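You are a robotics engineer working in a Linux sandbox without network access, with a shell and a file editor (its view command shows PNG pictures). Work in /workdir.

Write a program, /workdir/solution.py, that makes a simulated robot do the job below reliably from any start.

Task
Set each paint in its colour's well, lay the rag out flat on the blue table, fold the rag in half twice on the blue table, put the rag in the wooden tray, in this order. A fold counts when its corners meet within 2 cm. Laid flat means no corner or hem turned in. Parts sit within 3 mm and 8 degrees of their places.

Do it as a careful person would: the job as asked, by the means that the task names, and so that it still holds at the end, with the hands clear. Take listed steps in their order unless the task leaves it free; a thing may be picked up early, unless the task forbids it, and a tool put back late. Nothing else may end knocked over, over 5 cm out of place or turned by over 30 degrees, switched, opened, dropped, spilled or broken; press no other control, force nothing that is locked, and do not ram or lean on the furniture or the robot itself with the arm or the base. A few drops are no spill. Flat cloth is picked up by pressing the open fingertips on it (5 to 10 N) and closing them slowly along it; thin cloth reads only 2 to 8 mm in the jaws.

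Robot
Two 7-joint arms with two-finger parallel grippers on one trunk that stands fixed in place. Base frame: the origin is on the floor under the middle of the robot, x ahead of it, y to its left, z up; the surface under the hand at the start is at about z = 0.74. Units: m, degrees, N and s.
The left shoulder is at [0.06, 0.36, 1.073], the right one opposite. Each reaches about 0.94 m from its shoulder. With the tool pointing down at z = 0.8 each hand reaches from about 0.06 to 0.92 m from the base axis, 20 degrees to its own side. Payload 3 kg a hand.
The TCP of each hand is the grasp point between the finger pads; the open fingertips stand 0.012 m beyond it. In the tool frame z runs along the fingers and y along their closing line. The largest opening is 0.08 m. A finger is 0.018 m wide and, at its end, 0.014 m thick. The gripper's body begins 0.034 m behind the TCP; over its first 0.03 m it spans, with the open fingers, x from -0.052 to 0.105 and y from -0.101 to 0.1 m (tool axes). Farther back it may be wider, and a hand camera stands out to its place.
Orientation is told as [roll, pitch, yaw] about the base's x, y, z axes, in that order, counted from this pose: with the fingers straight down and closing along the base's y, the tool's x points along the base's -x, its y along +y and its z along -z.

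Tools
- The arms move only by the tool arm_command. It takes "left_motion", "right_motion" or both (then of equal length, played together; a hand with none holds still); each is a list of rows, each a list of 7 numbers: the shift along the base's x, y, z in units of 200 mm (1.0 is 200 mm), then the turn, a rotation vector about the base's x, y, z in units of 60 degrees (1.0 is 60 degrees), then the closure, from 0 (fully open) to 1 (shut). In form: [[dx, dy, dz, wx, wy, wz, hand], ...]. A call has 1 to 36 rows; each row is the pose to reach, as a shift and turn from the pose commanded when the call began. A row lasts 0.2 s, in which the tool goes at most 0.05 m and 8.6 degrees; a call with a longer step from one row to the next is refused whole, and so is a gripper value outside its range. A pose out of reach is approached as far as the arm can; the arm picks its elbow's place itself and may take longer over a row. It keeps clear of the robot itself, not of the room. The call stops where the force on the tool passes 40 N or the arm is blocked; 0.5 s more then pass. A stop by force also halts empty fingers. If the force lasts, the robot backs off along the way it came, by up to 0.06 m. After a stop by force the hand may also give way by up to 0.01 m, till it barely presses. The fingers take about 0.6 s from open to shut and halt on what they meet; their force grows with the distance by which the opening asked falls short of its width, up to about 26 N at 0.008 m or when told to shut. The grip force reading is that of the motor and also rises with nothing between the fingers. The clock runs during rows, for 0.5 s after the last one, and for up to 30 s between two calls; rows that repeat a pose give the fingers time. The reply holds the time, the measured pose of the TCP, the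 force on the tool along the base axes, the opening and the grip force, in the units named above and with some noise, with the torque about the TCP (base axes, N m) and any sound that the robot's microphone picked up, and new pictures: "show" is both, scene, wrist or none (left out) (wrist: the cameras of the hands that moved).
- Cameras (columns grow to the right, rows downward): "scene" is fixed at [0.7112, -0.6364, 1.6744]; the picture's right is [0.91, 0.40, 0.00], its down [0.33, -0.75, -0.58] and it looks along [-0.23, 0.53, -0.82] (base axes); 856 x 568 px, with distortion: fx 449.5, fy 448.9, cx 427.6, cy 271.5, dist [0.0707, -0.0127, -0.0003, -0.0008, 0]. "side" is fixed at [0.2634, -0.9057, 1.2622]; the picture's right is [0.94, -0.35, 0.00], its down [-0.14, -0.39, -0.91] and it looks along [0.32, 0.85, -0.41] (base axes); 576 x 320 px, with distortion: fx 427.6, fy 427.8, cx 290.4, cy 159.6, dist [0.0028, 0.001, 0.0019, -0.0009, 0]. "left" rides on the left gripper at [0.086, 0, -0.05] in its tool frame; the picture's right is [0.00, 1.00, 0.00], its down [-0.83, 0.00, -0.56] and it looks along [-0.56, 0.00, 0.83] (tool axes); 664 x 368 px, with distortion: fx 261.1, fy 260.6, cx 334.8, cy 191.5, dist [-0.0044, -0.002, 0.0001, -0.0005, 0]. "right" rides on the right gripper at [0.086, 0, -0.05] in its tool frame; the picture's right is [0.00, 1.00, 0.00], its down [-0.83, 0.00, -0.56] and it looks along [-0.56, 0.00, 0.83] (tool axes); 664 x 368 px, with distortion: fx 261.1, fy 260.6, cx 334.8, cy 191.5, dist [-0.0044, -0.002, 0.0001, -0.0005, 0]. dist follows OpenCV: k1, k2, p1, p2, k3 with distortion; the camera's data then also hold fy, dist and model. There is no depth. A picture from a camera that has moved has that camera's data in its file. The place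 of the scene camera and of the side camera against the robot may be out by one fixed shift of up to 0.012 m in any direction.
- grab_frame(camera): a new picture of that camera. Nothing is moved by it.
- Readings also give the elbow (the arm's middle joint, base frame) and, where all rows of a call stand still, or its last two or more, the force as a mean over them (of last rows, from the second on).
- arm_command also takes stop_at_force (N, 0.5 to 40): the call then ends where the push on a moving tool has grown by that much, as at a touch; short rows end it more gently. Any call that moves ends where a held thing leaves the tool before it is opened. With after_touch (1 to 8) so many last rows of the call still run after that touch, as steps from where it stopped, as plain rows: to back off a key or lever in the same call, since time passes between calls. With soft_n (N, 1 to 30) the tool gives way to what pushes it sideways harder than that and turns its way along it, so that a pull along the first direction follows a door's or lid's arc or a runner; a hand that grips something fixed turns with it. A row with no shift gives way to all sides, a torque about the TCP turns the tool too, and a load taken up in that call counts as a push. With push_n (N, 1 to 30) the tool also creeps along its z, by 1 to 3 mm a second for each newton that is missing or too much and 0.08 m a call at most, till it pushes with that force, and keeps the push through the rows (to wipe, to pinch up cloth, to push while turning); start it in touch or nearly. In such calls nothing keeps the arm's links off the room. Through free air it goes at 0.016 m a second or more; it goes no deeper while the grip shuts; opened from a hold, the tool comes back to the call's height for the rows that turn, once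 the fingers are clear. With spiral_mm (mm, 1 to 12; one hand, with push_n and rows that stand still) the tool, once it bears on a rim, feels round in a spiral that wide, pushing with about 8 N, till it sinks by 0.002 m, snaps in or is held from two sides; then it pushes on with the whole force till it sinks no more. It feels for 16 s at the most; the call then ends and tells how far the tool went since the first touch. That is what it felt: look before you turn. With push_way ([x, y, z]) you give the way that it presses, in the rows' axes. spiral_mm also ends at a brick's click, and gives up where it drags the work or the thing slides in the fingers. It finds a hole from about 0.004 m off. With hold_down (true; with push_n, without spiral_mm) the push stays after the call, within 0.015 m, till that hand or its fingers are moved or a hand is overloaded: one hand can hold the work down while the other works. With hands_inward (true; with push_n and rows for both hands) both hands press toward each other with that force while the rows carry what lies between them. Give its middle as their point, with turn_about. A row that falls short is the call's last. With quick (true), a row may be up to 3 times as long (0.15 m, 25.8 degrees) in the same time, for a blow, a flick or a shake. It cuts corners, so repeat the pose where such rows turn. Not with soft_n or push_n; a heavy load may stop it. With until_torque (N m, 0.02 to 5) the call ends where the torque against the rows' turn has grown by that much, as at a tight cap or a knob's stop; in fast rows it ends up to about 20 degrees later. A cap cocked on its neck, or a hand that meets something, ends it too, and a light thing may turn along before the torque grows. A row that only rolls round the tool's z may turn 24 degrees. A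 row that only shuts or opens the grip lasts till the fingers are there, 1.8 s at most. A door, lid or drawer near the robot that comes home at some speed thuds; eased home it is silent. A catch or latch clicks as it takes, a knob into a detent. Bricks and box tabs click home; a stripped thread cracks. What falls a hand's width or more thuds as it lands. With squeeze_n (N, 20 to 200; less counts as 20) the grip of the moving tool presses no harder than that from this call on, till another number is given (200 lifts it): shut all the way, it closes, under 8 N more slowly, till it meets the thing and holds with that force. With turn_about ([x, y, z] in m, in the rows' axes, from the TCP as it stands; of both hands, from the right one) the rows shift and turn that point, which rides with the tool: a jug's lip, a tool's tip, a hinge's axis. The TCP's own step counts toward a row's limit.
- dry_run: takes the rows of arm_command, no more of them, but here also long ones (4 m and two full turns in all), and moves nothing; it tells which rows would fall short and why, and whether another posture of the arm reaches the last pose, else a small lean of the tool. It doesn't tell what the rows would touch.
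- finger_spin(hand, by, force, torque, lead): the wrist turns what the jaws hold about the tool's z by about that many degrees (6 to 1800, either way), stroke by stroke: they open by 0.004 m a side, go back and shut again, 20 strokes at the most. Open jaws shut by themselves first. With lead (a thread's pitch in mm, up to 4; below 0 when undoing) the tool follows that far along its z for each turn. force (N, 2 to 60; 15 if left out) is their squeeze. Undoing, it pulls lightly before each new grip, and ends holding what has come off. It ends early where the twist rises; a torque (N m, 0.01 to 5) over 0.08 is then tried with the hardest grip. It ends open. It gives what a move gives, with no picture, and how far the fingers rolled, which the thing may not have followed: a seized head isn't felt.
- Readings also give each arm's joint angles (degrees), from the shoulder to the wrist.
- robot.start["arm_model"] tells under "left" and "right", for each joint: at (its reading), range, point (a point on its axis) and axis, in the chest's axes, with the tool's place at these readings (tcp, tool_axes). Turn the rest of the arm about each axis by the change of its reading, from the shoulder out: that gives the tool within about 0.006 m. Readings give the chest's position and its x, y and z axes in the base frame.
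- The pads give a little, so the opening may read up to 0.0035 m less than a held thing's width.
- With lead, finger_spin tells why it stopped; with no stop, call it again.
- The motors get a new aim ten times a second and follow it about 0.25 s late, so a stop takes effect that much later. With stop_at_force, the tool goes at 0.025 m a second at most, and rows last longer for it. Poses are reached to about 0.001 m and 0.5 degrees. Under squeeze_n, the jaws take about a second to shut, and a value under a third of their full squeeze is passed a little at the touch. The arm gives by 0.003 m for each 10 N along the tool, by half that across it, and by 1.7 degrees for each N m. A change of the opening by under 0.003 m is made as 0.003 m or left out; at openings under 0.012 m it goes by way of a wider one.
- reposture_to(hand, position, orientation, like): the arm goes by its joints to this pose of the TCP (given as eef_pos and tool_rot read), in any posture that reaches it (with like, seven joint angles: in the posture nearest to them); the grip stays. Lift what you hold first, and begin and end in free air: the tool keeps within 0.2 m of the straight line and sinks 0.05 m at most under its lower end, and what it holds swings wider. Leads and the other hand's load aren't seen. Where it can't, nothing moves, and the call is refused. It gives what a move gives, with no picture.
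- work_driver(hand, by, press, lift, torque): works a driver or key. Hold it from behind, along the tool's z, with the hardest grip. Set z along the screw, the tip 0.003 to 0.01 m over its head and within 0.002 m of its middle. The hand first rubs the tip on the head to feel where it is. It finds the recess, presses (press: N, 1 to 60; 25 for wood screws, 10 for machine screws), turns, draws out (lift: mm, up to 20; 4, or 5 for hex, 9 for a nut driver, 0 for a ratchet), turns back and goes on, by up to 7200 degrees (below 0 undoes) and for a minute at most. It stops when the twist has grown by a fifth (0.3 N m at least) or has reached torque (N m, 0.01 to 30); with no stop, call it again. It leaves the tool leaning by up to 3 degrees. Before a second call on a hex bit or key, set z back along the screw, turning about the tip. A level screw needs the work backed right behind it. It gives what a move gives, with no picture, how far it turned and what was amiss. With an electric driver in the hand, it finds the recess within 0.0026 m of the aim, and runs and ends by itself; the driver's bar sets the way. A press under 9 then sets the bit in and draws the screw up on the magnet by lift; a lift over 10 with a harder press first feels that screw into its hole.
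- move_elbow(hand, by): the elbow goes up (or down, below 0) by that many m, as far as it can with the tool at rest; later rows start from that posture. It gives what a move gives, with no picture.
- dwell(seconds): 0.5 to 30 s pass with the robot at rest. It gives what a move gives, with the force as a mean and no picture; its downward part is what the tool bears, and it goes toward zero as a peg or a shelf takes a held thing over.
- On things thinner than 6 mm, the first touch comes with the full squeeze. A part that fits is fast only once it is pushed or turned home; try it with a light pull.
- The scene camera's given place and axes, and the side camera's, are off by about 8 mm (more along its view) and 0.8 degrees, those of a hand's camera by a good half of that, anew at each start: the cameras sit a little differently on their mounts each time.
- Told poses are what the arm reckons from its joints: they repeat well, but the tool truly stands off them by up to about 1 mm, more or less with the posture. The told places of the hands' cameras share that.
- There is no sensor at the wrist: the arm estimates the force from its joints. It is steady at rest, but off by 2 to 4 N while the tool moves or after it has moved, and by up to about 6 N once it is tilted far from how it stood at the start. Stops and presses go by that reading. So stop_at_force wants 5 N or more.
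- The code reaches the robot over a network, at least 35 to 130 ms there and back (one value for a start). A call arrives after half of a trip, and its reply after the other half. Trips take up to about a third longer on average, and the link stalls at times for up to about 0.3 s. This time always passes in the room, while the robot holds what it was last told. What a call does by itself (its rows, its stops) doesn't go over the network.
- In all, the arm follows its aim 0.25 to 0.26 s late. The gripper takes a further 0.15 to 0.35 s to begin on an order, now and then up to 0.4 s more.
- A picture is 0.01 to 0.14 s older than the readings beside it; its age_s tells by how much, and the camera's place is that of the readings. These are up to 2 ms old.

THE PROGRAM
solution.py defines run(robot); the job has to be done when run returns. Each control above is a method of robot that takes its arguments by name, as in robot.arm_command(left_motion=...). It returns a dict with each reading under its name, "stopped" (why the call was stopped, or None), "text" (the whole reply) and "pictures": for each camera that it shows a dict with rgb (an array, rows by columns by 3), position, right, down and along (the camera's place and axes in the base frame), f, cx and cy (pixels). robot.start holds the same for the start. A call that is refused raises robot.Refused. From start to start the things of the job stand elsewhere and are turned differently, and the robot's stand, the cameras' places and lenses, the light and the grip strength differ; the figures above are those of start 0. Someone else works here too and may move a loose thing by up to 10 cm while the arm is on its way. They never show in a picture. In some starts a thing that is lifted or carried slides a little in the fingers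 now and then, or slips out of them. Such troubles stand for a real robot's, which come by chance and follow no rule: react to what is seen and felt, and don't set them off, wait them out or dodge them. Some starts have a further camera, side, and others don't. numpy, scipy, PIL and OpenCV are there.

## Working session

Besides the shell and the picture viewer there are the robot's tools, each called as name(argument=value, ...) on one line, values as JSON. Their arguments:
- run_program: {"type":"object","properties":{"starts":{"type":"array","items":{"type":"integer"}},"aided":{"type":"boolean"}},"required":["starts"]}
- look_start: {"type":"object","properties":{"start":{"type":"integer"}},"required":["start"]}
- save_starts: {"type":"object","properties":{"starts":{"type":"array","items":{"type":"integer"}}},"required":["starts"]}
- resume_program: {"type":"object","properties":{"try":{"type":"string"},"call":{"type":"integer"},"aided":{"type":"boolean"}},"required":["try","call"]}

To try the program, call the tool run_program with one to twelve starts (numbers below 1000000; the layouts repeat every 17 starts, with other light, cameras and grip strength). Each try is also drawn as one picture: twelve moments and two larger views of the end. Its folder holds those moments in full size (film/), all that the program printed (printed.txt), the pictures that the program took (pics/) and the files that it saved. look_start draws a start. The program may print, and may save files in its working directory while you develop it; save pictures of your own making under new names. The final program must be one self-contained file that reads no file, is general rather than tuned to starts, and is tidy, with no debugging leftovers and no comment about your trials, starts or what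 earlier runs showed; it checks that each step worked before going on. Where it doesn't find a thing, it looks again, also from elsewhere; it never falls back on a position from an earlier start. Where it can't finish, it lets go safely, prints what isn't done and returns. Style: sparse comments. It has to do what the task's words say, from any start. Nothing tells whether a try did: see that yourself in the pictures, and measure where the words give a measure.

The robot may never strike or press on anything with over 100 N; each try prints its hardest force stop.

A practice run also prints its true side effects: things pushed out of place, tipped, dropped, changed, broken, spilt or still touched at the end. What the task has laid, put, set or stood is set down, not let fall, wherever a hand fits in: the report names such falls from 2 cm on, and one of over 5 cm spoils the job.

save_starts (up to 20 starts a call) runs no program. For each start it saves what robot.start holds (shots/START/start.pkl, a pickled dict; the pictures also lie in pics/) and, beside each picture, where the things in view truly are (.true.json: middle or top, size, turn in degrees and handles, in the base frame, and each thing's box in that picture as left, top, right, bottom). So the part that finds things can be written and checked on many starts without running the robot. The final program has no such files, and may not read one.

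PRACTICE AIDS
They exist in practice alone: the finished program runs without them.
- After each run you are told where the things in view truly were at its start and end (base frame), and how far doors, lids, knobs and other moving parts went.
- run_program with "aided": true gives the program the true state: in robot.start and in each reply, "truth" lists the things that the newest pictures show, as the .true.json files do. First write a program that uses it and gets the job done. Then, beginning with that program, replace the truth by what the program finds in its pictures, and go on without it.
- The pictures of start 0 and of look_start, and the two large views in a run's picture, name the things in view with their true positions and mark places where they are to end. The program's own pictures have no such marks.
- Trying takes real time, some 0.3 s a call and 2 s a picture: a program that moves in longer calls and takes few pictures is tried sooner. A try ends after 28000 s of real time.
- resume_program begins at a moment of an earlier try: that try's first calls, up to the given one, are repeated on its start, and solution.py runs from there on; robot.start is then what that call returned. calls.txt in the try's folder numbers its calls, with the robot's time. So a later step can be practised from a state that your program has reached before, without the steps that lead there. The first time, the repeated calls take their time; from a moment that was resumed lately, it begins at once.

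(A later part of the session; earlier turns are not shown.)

View /workdir/dev/a.png

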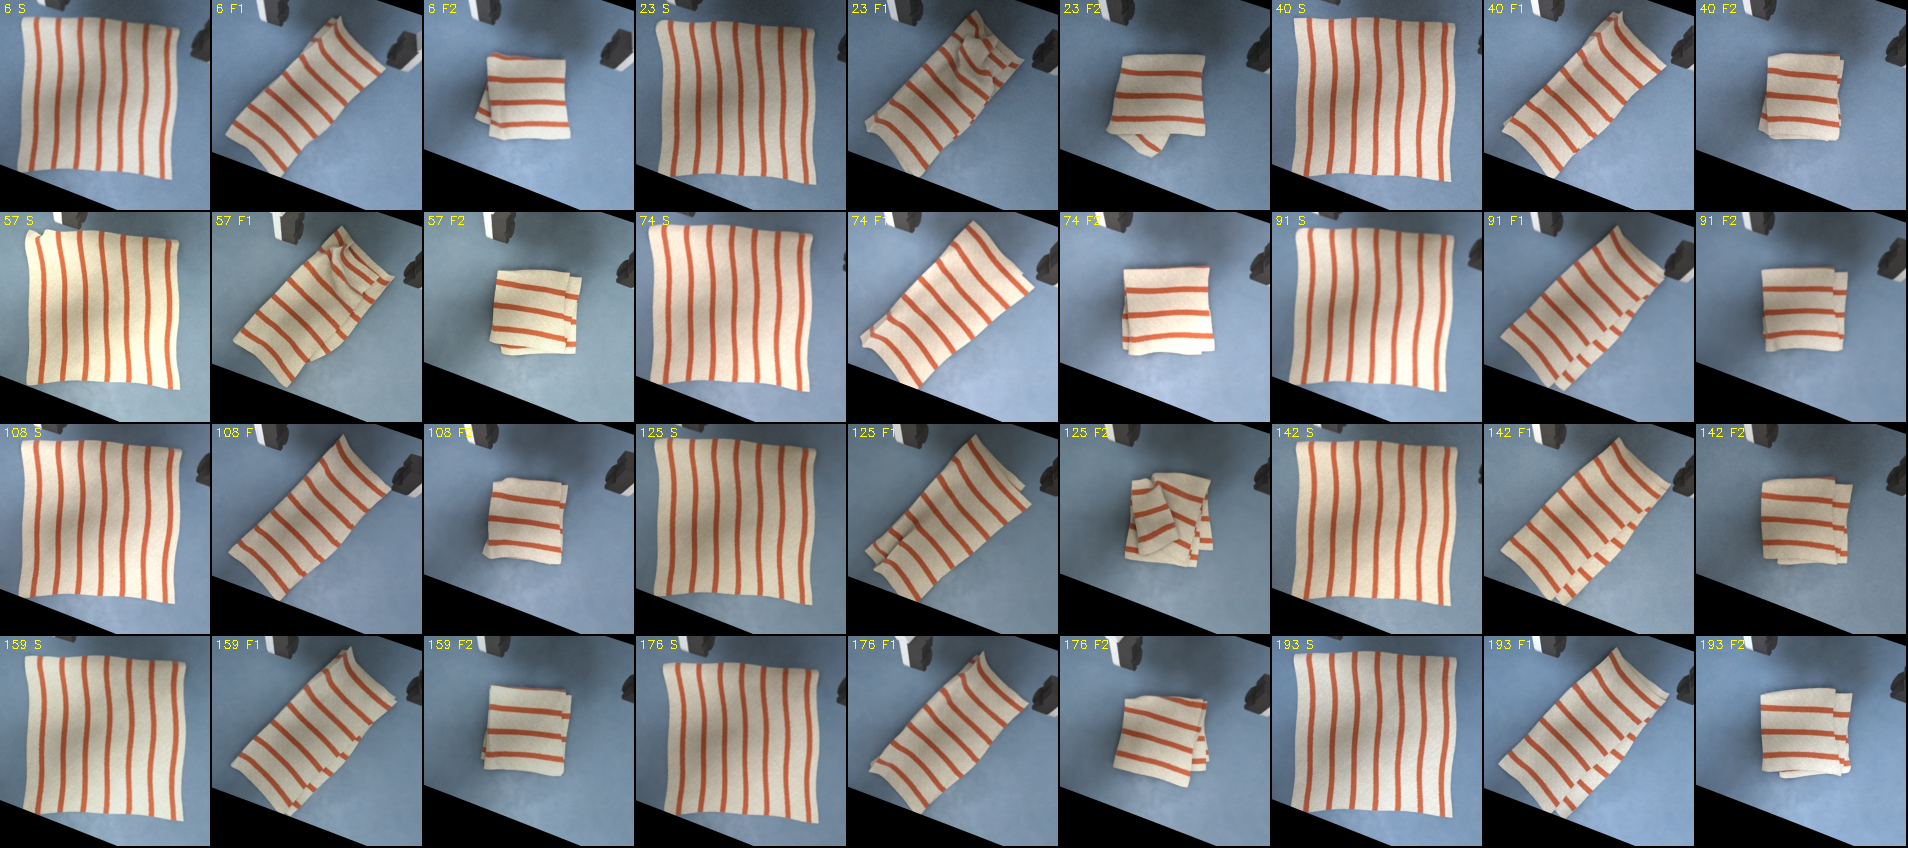

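```bash
cd /workdir && ls && cat mk.sh && wc -l src/*.py dev/*.py
```

```text
dev
mk.sh
pics
runs
shots
solution.py
src
start0
#!/bin/bash
# mk.sh devfile
cd /workdir; cat src/core.py src/see.py src/patch.py src/paints.py $(ls src/table.py src/rag.py src/cloth.py 2>/dev/null) dev/spy.py dev/x.py dev/$1.py > solution.py; python -m pyflakes solution.py 2>/dev/null; python -c "import ast;ast.parse(open('/workdir/solution.py').read())"
   188 src/core.py
   222 src/paints.py
    67 src/patch.py
    56 src/see.py
   211 dev/base0.py
    15 dev/c1.py
     9 dev/crop.py
    25 dev/e1.py
    12 dev/e10.py
    44 dev/e11.py
    45 dev/e12.py
    11 dev/e13.py
    15 dev/e14.py
    17 dev/e15.py
    15 dev/e16.py
    22 dev/e17.py
    10 dev/e18.py
    24 dev/e19.py
    29 dev/e2.py
    21 dev/e20.py
    19 dev/e21.py
    12 dev/e22.py
    13 dev/e23.py
    11 dev/e24.py
    16 dev/e25.py
     2 dev/e26.py
     2 dev/e27.py
    37 dev/e3.py
    23 dev/e4.py
    39 dev/e5.py
    42 dev/e6.py
    24 dev/e6a.py
    31 dev/e7.py
    19 dev/e8.py
    14 dev/e9.py
    48 dev/lay.py
    19 dev/ld.py
    19 dev/m1.py
    13 dev/mont.py
     8 dev/p1.py
    14 dev/q1.py
    11 dev/rect.py
    11 dev/sheet.py
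    36 dev/spy.py
    17 dev/t1.py
    37 dev/t2.py
    16 dev/t3.py
    13 dev/t4.py
     5 dev/t5.py
     6 dev/t6.py
    11 dev/t7.py
   122 dev/x.py
  1768 total
```

```bash
cd /workdir && cat src/core.py src/see.py
```

```text
"""Sets the paints in their wells, lays the rag flat, folds it twice and puts it in the wooden tray."""
import itertools

import cv2
import numpy as np
from scipy.optimize import least_squares
from scipy.spatial.transform import Rotation

cv2.setNumThreads(1)

HANDS = ('left', 'right')
SHOULDER = {'left': np.array([0.06, 0.36, 1.073]), 'right': np.array([0.06, -0.36, 1.073])}
CAMERA_MOUNT = np.array([0.086, 0.0, -0.05])
CAMERA_PITCH = 34.0
SIGHT = np.array([-0.47, 0.0, 0.88])
TABLE_Z = 0.74
OPEN = 0.08
FULL_STRETCH = 0.703


class Trouble(Exception):
    """A step can't be done."""


def way(angle):
    return np.array([np.cos(np.radians(angle)), np.sin(np.radians(angle))])


def bearing(v):
    return float(np.degrees(np.arctan2(v[1], v[0])))


def unit(v):
    return v / max(np.linalg.norm(v), 1e-9)


def wrap(angle, period=360.0):
    return (angle + period / 2) % period - period / 2


def at(xy, z):
    return np.array([xy[0], xy[1], z])


def facing(yaw, pitch=0.0, roll=0.0):
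    """Tool axes. The fingers close across the yaw; the camera is on the side opposite to it."""
    return Rotation.from_euler('xyz', [roll, pitch, yaw], degrees=True).as_matrix() @ np.diag([-1.0, 1.0, -1.0])


def tipped(axes, toward, angle):
    """The axes with the fingers swung toward a bearing."""
    return Rotation.from_rotvec(at(way(toward - 90), 0) * angle, degrees=True).as_matrix() @ axes


def stretch(hand, point, axes):
    """Distance from the shoulder to the wrist."""
    z = axes[:, 2]
    d = point - 0.207 * z - SHOULDER[hand]
    return np.linalg.norm(d - 0.088 * unit(d - (d @ z) * z))


def within_reach(hand, point, axes):
    """The axes, swung outward no more than the reach demands."""
    out = bearing(point - SHOULDER[hand])
    leaning = axes
    for angle in np.arange(0.5, 45, 0.5):
        if stretch(hand, point, leaning) < FULL_STRETCH:
            break
        leaning = tipped(axes, out, angle)
    return leaning


def free_yaw(hand, point):
    """The yaw at the middle of the wrist's range."""
    return bearing(point[:2] - SHOULDER[hand][:2]) + (45 if hand == 'right' else -45)


def yaw_margin(hand, point, yaw):
    """Degrees left to the wrist's stop."""
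    return 164 - abs(wrap(yaw - free_yaw(hand, point)))


def angle_between(a, b):
    return np.degrees(np.arccos(np.clip((np.trace(a @ b.T) - 1) / 2, -1, 1)))


def between(hand, start, goal, count):
    """Poses on the way to a goal, turning the way round that the wrist can go."""
    def numbers(point, axes, opening):
        roll, pitch, yaw = Rotation.from_matrix(axes @ facing(0)).as_euler('xyz', degrees=True)
        middle = free_yaw(hand, point)
        return np.r_[point, middle + wrap(yaw - middle), pitch, roll, opening]
    a, b = numbers(*start), numbers(*goal)
    steps = [a + (b - a) * (i + 1) / count for i in range(count)]
    return [(s[:3], within_reach(hand, s[:3], facing(*s[3:6])), s[6]) for s in steps]


class Rig:
    """The two arms, moved through way points (position, axes, opening); None keeps a value."""

    def __init__(self, robot):
        self.robot = robot
        self.reply = robot.start
        self.opening = {h: OPEN for h in HANDS}
        self.camera_error = {h: np.zeros(6) for h in HANDS}

    def place(self, hand):
        return np.array(self.reply[hand + '_eef_pos'], float)

    def axes(self, hand):
        roll, pitch, yaw = self.reply[hand + '_tool_rot']
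        return facing(yaw, pitch, roll)

    def gap(self, hand):
        return self.reply[hand + '_finger_gap']

    def rows(self, paths, step, count):
        now = {h: (self.place(h), self.axes(h), self.opening[h]) for h in paths}
        rows = {h: [] for h in paths}
        for points in zip(*paths.values()):
            goal = {h: [old if new is None else new for new, old in zip(point, now[h])] for h, point in zip(paths, points)}
            n = max([count] + [int(np.ceil(np.linalg.norm(goal[h][0] - now[h][0]) / step)) for h in paths])
            for _ in range(8):
                part = {h: between(h, now[h], goal[h], n) for h in paths}
                turn = max(angle_between(a[1], b[1]) for h in paths for a, b in zip([now[h]] + part[h], part[h]))
                if turn < 8.3:
                    break
                n = max(n + 1, int(n * min(turn / 8.3, 2)))
            for h in paths:
                rows[h] += part[h]
                now[h] = part[h][-1]
        return rows

    def move(self, step=0.045, count=1, rest=0, **options):
        """Returns whether all rows ran."""
        paths = {h: options.pop(h) for h in HANDS if h in options}
        rows = self.rows({h: p if isinstance(p, list) else [p] for h, p in paths.items()}, step, count)
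        rows = {h: r + r[-1:] * rest for h, r in rows.items()}
        total = len(next(iter(rows.values())))
        size = int(np.ceil(total / np.ceil(total / 36)))
        for first in range(0, total, size):
            motion = {}
            for h in rows:
                p0, a0 = self.place(h), self.axes(h)
                motion[h + '_motion'] = [
                    [*map(float, (p - p0) / 0.2), *map(float, Rotation.from_matrix(a @ a0.T).as_rotvec(degrees=True) / 60),
                     float(np.clip(1 - g / OPEN, 0, 1))] for p, a, g in rows[h][first:first + size]]
                self.opening[h] = rows[h][first:first + size][-1][2]
            self.reply = self.robot.arm_command(**motion, **options)
            if self.reply['stopped'] or 'out of reach' in self.reply['text']:
                return False
        return True

    def shift(self, hands, by, opening=None, **options):
        return self.move(**{h: (self.place(h) + by, None, opening) for h in hands}, **options)

    def grip(self, hands, opening, **options):
        return self.move(**{h: (None, None, opening) for h in hands}, **options)

    def raise_elbow(self, hand):
        try:
            self.reply = self.robot.move_elbow(hand=hand, by=0.2)
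        except self.robot.Refused:
            pass

    def view(self, hand):
        return View(self.robot.grab_frame(camera=hand)['pictures'][hand], self.camera_error[hand])

    def look(self, hand, spot, height, yaw, forward=0.0, opening=OPEN):
        """A picture of a spot on the table; the camera looks down and some degrees forward."""
        for lean in range(45):
            axes = tipped(facing(yaw, CAMERA_PITCH - forward), bearing(spot - SHOULDER[hand][:2]), lean)
            sight = axes @ SIGHT
            point = at(spot, TABLE_Z) + sight * height / sight[2] - axes @ CAMERA_MOUNT
            if stretch(hand, point, axes) < FULL_STRETCH:
                break
        self.travel(hand, point, axes, opening)
        return self.view(hand)

    def travel(self, hand, point, axes, opening=None, over=0.84):
        """To a pose, keeping above a height on the way."""
        here = self.place(hand)
        path = [(point, axes, opening)]
        if here[2] < over - 0.005:
            path.insert(0, (at(here, over), None, None))
        if point[2] < over - 0.005:
            path.insert(-1, (at(point, over), axes, opening))
        return self.move(**{hand: path}, rest=1)


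class View:
    """A picture with its camera's geometry; error is the camera's shift and turn on its mount."""

    def __init__(self, picture, error=np.zeros(6)):
        self.picture = picture
        self.rgb = np.asarray(picture['rgb'])
        told = np.array([picture['right'], picture['down'], picture['along']], float).T
        told = Rotation.from_matrix(told).as_matrix()
        self.origin = np.array(picture['position'], float) + told @ error[:3]
        self.axes = told @ Rotation.from_rotvec(error[3:]).as_matrix()
        self.focal = np.array([picture['f'], picture.get('fy', picture['f'])])
        self.centre = np.array([picture['cx'], picture['cy']])
        self.dist = np.array(picture.get('dist', np.zeros(5)), float)

    def distort(self, q):
        k1, k2, p1, p2, k3 = self.dist[:5]
        x, y = q[..., 0], q[..., 1]
        r = np.minimum(x * x + y * y, 4.0)
        return np.stack([x * k + 2 * p1 * x * y + p2 * (r + 2 * x * x),
                         y * k + p1 * (r + 2 * y * y) + 2 * p2 * x * y], -1)

    def pixel(self, points):
        c = (points - self.origin) @ self.axes
        return self.distort(c[..., :2] / np.maximum(c[..., 2:], 1e-4)) * self.focal + self.centre

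    def ray(self, pixels):
        seen = (np.asarray(pixels, float) - self.centre) / self.focal
        q = seen
        for _ in range(6):
            q = q + seen - self.distort(q)
        return np.concatenate([q, np.ones_like(q[..., :1])], -1) @ self.axes.T

    def ground(self, pixels, z):
        ray = self.ray(pixels)
        return (self.origin + ray * (z - self.origin[2]) / np.minimum(ray[..., 2:], -1e-3))[..., :2]

    def plan(self, grid, z, image=None):
        """The picture as seen from above on a level grid, and where the grid is in view."""
        pixels = self.pixel(np.concatenate([grid, np.full_like(grid[..., :1], z)], -1))
        inside = np.all((pixels >= 0) & (pixels <= np.array(self.rgb.shape[1::-1]) - 1), -1)
        pixels = np.clip(pixels, -10, 5000).astype(np.float32)
        return cv2.remap(self.rgb if image is None else image, pixels, None, cv2.INTER_LINEAR), inside


def make_grid(centre, half, cell, angle=0.0):
    """Points of a square grid; rows run along the angle and columns to its left."""
    a, b = (np.arange(-h, h + cell / 2, cell) for h in np.broadcast_to(half, 2))
    return centre + a[:, None, None] * way(angle) + b[None, :, None] * way(angle + 90)


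def hue_saturation(rgb):
    hsv = cv2.cvtColor(np.asarray(rgb, np.float32) / 255, cv2.COLOR_RGB2HSV)
    return hsv[..., 0], hsv[..., 1], hsv[..., 2]
```

```bash
cd /workdir && cat dev/x.py dev/q1.py dev/spy.py dev/uv.sh
```

```text
START = int(_os.getcwd().split('start')[-1])
SIDE = {'left': 1, 'right': -1}
class X:
    def __init__(s, robot):
        s.r = Spy(robot); s.rig = Rig(s.r); s.r.grab_frame(camera='scene')
        t = s.r.thing('blue table')[0]['top']; s.x0 = t[0] - 0.34; s.cy = t[1]
        s.e = np.array([max(s.x0 + 0.04, 0.44), np.clip(0, s.cy - 0.17, s.cy - 0.12)]); s.o = s.e + [0.16, 0]
    def cs(s, name=None, o=None, a=0):
        o = s.e if o is None else o
        s.r.grab_frame(camera='scene'); t = s.r.thing('rag')[0]; c = np.array(t['own_corners']); s.out = np.array(t['corners'])[:, :2]
        if name:
            d = c[:, :2] - o; D = lambda i, j: int(1000 * np.linalg.norm(c[i] - c[j]))
            log('UV', name, 'u', np.round(d @ way(a) * 1000).astype(int), 'v', np.round(d @ way(a + 90) * 1000).astype(int), 'z', np.round(c[:, 2] * 1000 - 740).astype(int),
                'p', D(0, 1), D(3, 2), 'q', D(0, 3), D(1, 2), 'd', D(0, 2), D(1, 3), 'max', max(D(i, j) for i in range(4) for j in range(4)), 'open', t['lies_open'], 'top', round(t['top_z'] * 1000 - 740), 'gap', s.rig.gap('left'), s.rig.gap('right'))
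        return c[:, :2]
    def pic(s, h, name):
        v = s.rig.view(h); cv2.imwrite(f'v_{name}_{h[0]}.png', v.rgb[..., ::-1]); return v
    def pics(s, name): s.pic('left', name); s.pic('right', name)
    def away(s, h='right'):
        s.rig.travel(h, np.array([0.45, -0.42 if h == 'right' else 0.42, 1.0]), facing(60 if h == 'right' else -60))
    def top(s, name, spot, h=0.33, yaw=-20):
        s.away(); v = s.rig.look('left', spot, h, yaw)
        cv2.imwrite(f't_{name}.png', v.plan(make_grid(spot, 0.21, 0.001), 0.743)[0][::-1, ::-1, ::-1])
    def park(s):
        rig = s.rig; t = s.r.thing('cloth tray')[0]; c = np.array(t['top'][:2]); out = -90 + wrap(t['yaw'] + 90, 90); s.home = (c, out)
        s.slide(c, out, np.array([max(s.x0 + 0.2, 0.5), s.cy - 0.69 + 0.13]), -90)
    def slide(s, c, out, c2, out2):
        rig = s.rig; p = c + 0.116 * way(out)
        rig.travel('right', at(p, 0.80), facing(out + 90), 0.04)
        rig.move(right=(at(p, 0.766), facing(out + 90), None), stop_at_force=8)
        rig.grip(['right'], 0, rest=2, squeeze_n=60)
        rig.move(right=(at(c2 + 0.116 * way(out2), 0.767), facing(out2 + 90), None), step=0.025, rest=1)
        rig.grip(['right'], 0.035, rest=1); rig.shift(['right'], [0, 0, 0.08])
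    def form(s, c, a, w, P, t=0, g=None, **k):
        u, v = way(a), way(a + 90); T = lambda r: Rotation.from_rotvec(at(v, 0) * r, degrees=True).as_matrix()
        return s.rig.move(**{h: [(at(c + u * p[0] + k_ * v * w / 2, p[1]), T(p[2] if len(p) > 2 else 0) @ facing(a - k_ * 90, t), g) for p in P] for h, k_ in SIDE.items()}, **k)
    def down(s, L, R, op, t=0, push=7, a=None):
        rig = s.rig; a = bearing(L - R) - 90 if a is None else a; v = way(a + 90); pts = {}
        for (h, k), p in zip(SIDE.items(), (L, R)):
            for pitch in range(t, 40):
                if stretch(h, at(p, 0.75), facing(a - k * 90, pitch)) < FULL_STRETCH - 0.004: break
            pts[h] = (p, facing(a - k * 90, pitch), k)
        for h in HANDS:
            if rig.place(h)[2] < 0.84: rig.move(**{h: (at(rig.place(h), 0.86), None, None)})
        rig.move(**{h: [(at(p + k * 0.03 * v, 0.86), ax, op)] for h, (p, ax, k) in pts.items()})
        for h in HANDS: rig.raise_elbow(h)
        rig.move(**{h: [(at(p, 0.81), ax, op), (at(p, 0.775), ax, op)] for h, (p, ax, k) in pts.items()}, rest=1)
        for h, (p, ax, k) in pts.items(): rig.move(**{h: (at(p, 0.745), ax, None)}, stop_at_force=6)
        rig.shift(HANDS, [1e-5, 0, 0], rest=1, push_n=push)
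        return (L + R) / 2, a, np.linalg.norm(L - R)
    def corner_pinch(s, cl, cr, body, name, op=0.044, ins=0.018, side=0.012, sweep=0, rows=6, t=0, sl=None, lift=0, stop=0.013):
        rig = s.rig; v = unit(cl - cr); a = bearing(v) - 90; sl = (side, side) if sl is None else sl
        m, a, w = s.down(cl + body * ins * way(a) - sl[0] * v, cr + body * ins * way(a) + sl[1] * v, op, t)
        s.pics(name + '0'); d = body * sweep * (op - stop) / 2 * way(a)
        rig.shift(HANDS, at(d + 1e-5, 0), stop, count=rows, push_n=7)
        if lift:
            s.pics(name + 'g'); rig.shift(HANDS, [0, 0, lift + 0.005]); rig.grip(HANDS, 0.013, count=3); rig.grip(HANDS, 0, rest=2, squeeze_n=26)
        else: rig.grip(HANDS, 0, rest=2, push_n=7, squeeze_n=26)
        s.pics(name + '1'); log('GAP', name, rig.gap('left'), rig.gap('right'))
        if min(rig.gap(h) for h in HANDS) < 0.001: raise Trouble('empty')
        return m + d, a, w
    def hang(s, m, a, w, c, th, w2, z=1.06, t=0, body=1):
        P = []
        for f, zz, du in ((0.0, 0.79, 0.005), (0.1, 0.92, 0.05), (0.4, z - 0.02, 0.06), (1, z, 0)):
            aa = a + f * (th - a); ww = w + f * (w2 - w); cc = m + f * (c - m) + body * du * way(aa)
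            P.append((cc, aa, ww, zz))
        s.rig.move(**{h: [(at(cc + k * way(aa + 90) * ww / 2, zz), facing(aa - k * 90, t), None) for cc, aa, ww, zz in P] for h, k in SIDE.items()}, step=0.03, rest=3)
    def release(s, op=0.044, up=0.07):
        s.rig.grip(HANDS, op, count=2, rest=1); s.rig.shift(HANDS, [0, 0, up], step=0.02)
    def spread(s, out, op=0.046, push=4):
        rig = s.rig
        rig.shift(HANDS, [1e-5, 0, 0], rest=4, push_n=push)
        rig.shift(HANDS, at(out * op / 2, 0), op, count=5, rest=2, push_n=push)
        rig.shift(HANDS, [0, 0, 0.07], step=0.02)
    def ends(s, c, a):
        i = np.argsort(c @ way(a))[2:]; v = way(wrap(a, 180) + 90)
        return c[i[np.argsort(-c[i] @ v)]]
    def flatten(s, edge, th, L, name, **k):
        cl, cr = s.ends(s.cs(), edge); body = -1 if abs(wrap(edge)) < 90 else 1; w2 = 0.294
        m, a, w = s.corner_pinch(cl, cr, body, name, **k)
        o = s.o; sgn = -body; zt = 0.712 + L
        s.hang(m, a, w, o - sgn * 0.19 * way(th), th, w2, z=zt + 0.04, body=body); s.cs(name + 'hang', o, th)
        s.form(o, th, w2, [(sgn * u, z) for u, z in ((-0.18, zt + 0.02), (-0.1, zt - 0.08), (0.04, 0.83), (0.1, 0.78), (0.135, 0.759))], step=0.025, rest=1)
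        s.release(); s.cs(name, o, th); s.top(name, o)
    def zlay(s, m, a, w, e, th, L, w2, name, body, off=0.018, t=0, n=2):
        """e: where the corners are to meet; the fold lies toward body*way(th)."""
        zt = 0.712 + L; F = lambda P: [(body * u, z) for u, z in P]
        s.hang(m, a, w, e - body * 0.03 * way(th), th, w2, z=zt + 0.04, body=body, t=t); s.cs(name + 'hang', e, th)
        s.form(e, th, w2, F([(-0.03, zt + 0.02), (0.04, zt - 0.03), (0.13, zt - 0.095), (L / 2 + 0.01, zt - L / 2 + 0.025)]), t, step=0.02, rest=1)
        c = s.cs(name + 'half', e, th); s.pics(name + 'half')
        ids = np.argsort(body * c @ way(th))[:2]; ids = ids[np.argsort(-c[ids] @ way(th + 90))]
        def frame(c):
            if n == 2: return c[ids].mean(0), bearing(c[ids[0]] - c[ids[1]]) - 90
            return c[ids].mean(0) + s.hem * (w2 / 2 + 0.014) * way(th - 90), th
        e2, th2 = frame(c)
        s.form(e2, th2, w2, F([(L / 2 - 0.03, 0.875), (0.085, 0.835), (0.05, 0.795), (off + 0.01, 0.774)]), t, step=0.02, rest=1)
        c = s.cs(name + 'near', e, th); s.pics(name + 'near'); e2, th2 = frame(c)
        s.form(e2, th2, w2, F([(off, 0.761 if n == 2 else 0.767)]), t, step=0.02, rest=1); s.cs(name + 'down', e, th)
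        s.release(); s.cs(name, e2, th2); s.top(name, e + body * 0.08 * way(th))
    def zfold(s, edge, th, L, **k):
        cl, cr = s.ends(s.cs(), edge); body = -1 if abs(wrap(edge)) < 90 else 1
        m, a, w = s.corner_pinch(cl, cr, body, 'Z', **k)
        s.zlay(m, a, w, s.o - body * 0.08 * way(th), th, L, 0.62 - L - 0.024, 'F1', body)
    def midfold(s, L, R, c0, th, op, stop, n, sgn=1, t=-12, lift=0.004, top=0.95, pull=0.0, roll=0, end=0.766, push=8, drag=0.0):
        rig = s.rig; m, a, w = s.down(L, R, op, t, push); s.cs(n + 'down', m, a); s.pics(n + 'down')
        rig.shift(HANDS, [1e-5, 0, 0], stop, count=max(2, int((op - stop) / 0.006)), push_n=push); s.cs(n + 'gath', m, a)
        if lift:
            rig.shift(HANDS, [0, 0, lift + 0.005]); rig.grip(HANDS, 0.013, count=4); rig.grip(HANDS, 0, rest=2, squeeze_n=26)
        else: rig.grip(HANDS, 0, rest=2, squeeze_n=26, push_n=push)
        s.cs(n + 'shut', m, a); s.pics(n + 'shut')
        s.form(m, a, w, [(0, 0.83), (0, top)], t, step=0.02, rest=1); w += pull
        s.form(c0, th, w, [(-0.10 * sgn, top, sgn * roll)], t, step=0.025, rest=4); s.cs(n + 'hang', c0, th); s.pics(n + 'hang')
        e = min(roll, 15)
        P = [(-0.10, 0.915, roll), (-0.05, 0.885, roll), (0.0, 0.85, roll), (0.045, 0.81, min(roll, 30)), (0.075, end + e * 0.0005, e)]
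        s.form(c0, th, w, [(sgn * u, z, sgn * r) for u, z, r in P], t, step=0.02, rest=1); s.cs(n + 'laid', c0, th); s.pics(n + 'laid')
        s.release(0.03); c = s.cs(n, c0, th); s.top(n, c0, 0.28); return c
    def smooth(s, i, j, want, name, push=4, ins=0.02):
        rig = s.rig; c = s.cs(); L, R = c[i], c[j]; v = unit(L - R); d = np.clip(want - np.linalg.norm(L - R), 0.004, 0.04)
        s.down(L - ins * v, R + ins * v, 0.0, push=push, a=0)
        rig.move(**{h: (rig.place(h) + at(k * v * d / 2, 0), None, None) for h, k in SIDE.items()}, count=4, rest=2, push_n=push)
        s.cs(name + 'pull', s.o); rig.shift(HANDS, [0, 0, 0.06], step=0.02); s.cs(name, s.o)

def run(robot):
    x = X(robot); rig = x.rig; k = START // 17 % 12
    x.away('left'); x.park()
    x.flatten(0, 0, 0.32, 'A')
    x.smooth(3, 1, [0.452, 0.462, 0.456][k % 3], 'S1')
    if k % 3 == 2: x.smooth(0, 2, 0.452, 'S2')
    x.top('S', x.o)
    c = x.cs(); L, R = c[0] + 0.159 * unit(c[3] - c[0]), c[1] + 0.159 * unit(c[2] - c[1]); v = unit(L - R)
    x.midfold(L - 0.016 * v, R + 0.016 * v, x.o + [0, 0.03], 45, 0.068, 0.013, 'F1', t=0, lift=0, roll=[30, 50][k // 3 % 2], end=0.762)
    c = x.cs(); i = np.argsort(c @ way(-45)); S = c.mean(0); u = unit(c[i[2:]].sum(0) - c[i[:2]].sum(0)); a = bearing(u); v = way(a + 90)
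    W = np.sort((x.out - S) @ v)[2:].mean(); h = max(((c[0] + c[1]) / 2 - S) @ v, ((c[2] + c[3]) / 2 - S) @ v); log('W', W, h)
    op, stop, roll = [(0.06, 0.034, 45), (0.066, 0.04, 45)][k // 6]
    x.midfold(S + (W - 0.018) * v, S + (h + 0.014) * v, x.o, 0, op, stop, 'F2', roll=roll)


import os as _os, time as _time, json as _json
_LOG = open('log.txt', 'w')
def log(*a): print(*a, file=_LOG, flush=True)
np.set_printoptions(precision=4, suppress=True, linewidth=200)
_T0 = _time.time(); LIMIT = 1800
class Spy:
    def __init__(s, r):
        s.r = r; s.start = r.start; s.Refused = r.Refused; s.n = 0; s.truth = r.start.get('truth'); s.last = r.start
    def __getattr__(s, name):
        f = getattr(s.r, name)
        def call(**k):
            t0 = _time.time()
            if t0 - _T0 > LIMIT: raise SystemError('time')
            r = f(**k); s.n += 1
            if r.get('truth'): s.truth = r['truth']
            if name == 'grab_frame':
                log(f"#{s.n} pic {k['camera']}")
                if r.get('truth'): _json.dump(r['truth'], open(f'truth_{s.n}.json', 'w'))
                return r
            s.last = r
            hs = [h for h in ('left', 'right') if h + '_motion' in k or k.get('hand') == h]
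            o = ' '.join(f'{a}={v}' for a, v in k.items() if not a.endswith('_motion'))
            log(f"#{s.n} t={r.get('time')} ({_time.time()-t0:.0f}s) {name if name!='arm_command' else len(k[hs[0]+'_motion'])} {o}")
            for h in hs: log(f"    {h[0]} {r[h+'_eef_pos']} {r[h+'_tool_rot']} F={r[h+'_contact_force']} gap={r[h+'_finger_gap']} gf={r[h+'_grasp_force']} q={[round(x) for x in r[h+'_joint angles']]}")
            if r.get('stopped'): log('    STOP', r['stopped'])
            for l in r['text'].split('\n'):
                if l and not l.startswith(('left_', 'right_', 'time', 'chest', 'stopped in', 'stops so far')) and 'joints allow' not in l: log('    TEXT', l)
            return r
        return call
    def thing(s, name): return [t for t in s.truth if t['name'] == name]
def variant(tag):
    for i in range(100):
        try: _os.mkdir(f'/tmp/var_{tag}_{i}'); return i
        except FileExistsError: pass
#!/bin/bash
# uv.sh run regex
for d in $(ls -d /workdir/runs/$(printf %03d $1)_start* | sort -t t -k3 -n); do echo "== $(basename $d)"; grep -E "$2" $d/log.txt | sed 's/^UV //; s/  */ /g; s/\[ /[/g' | cut -c1-${3:-170}; done
```

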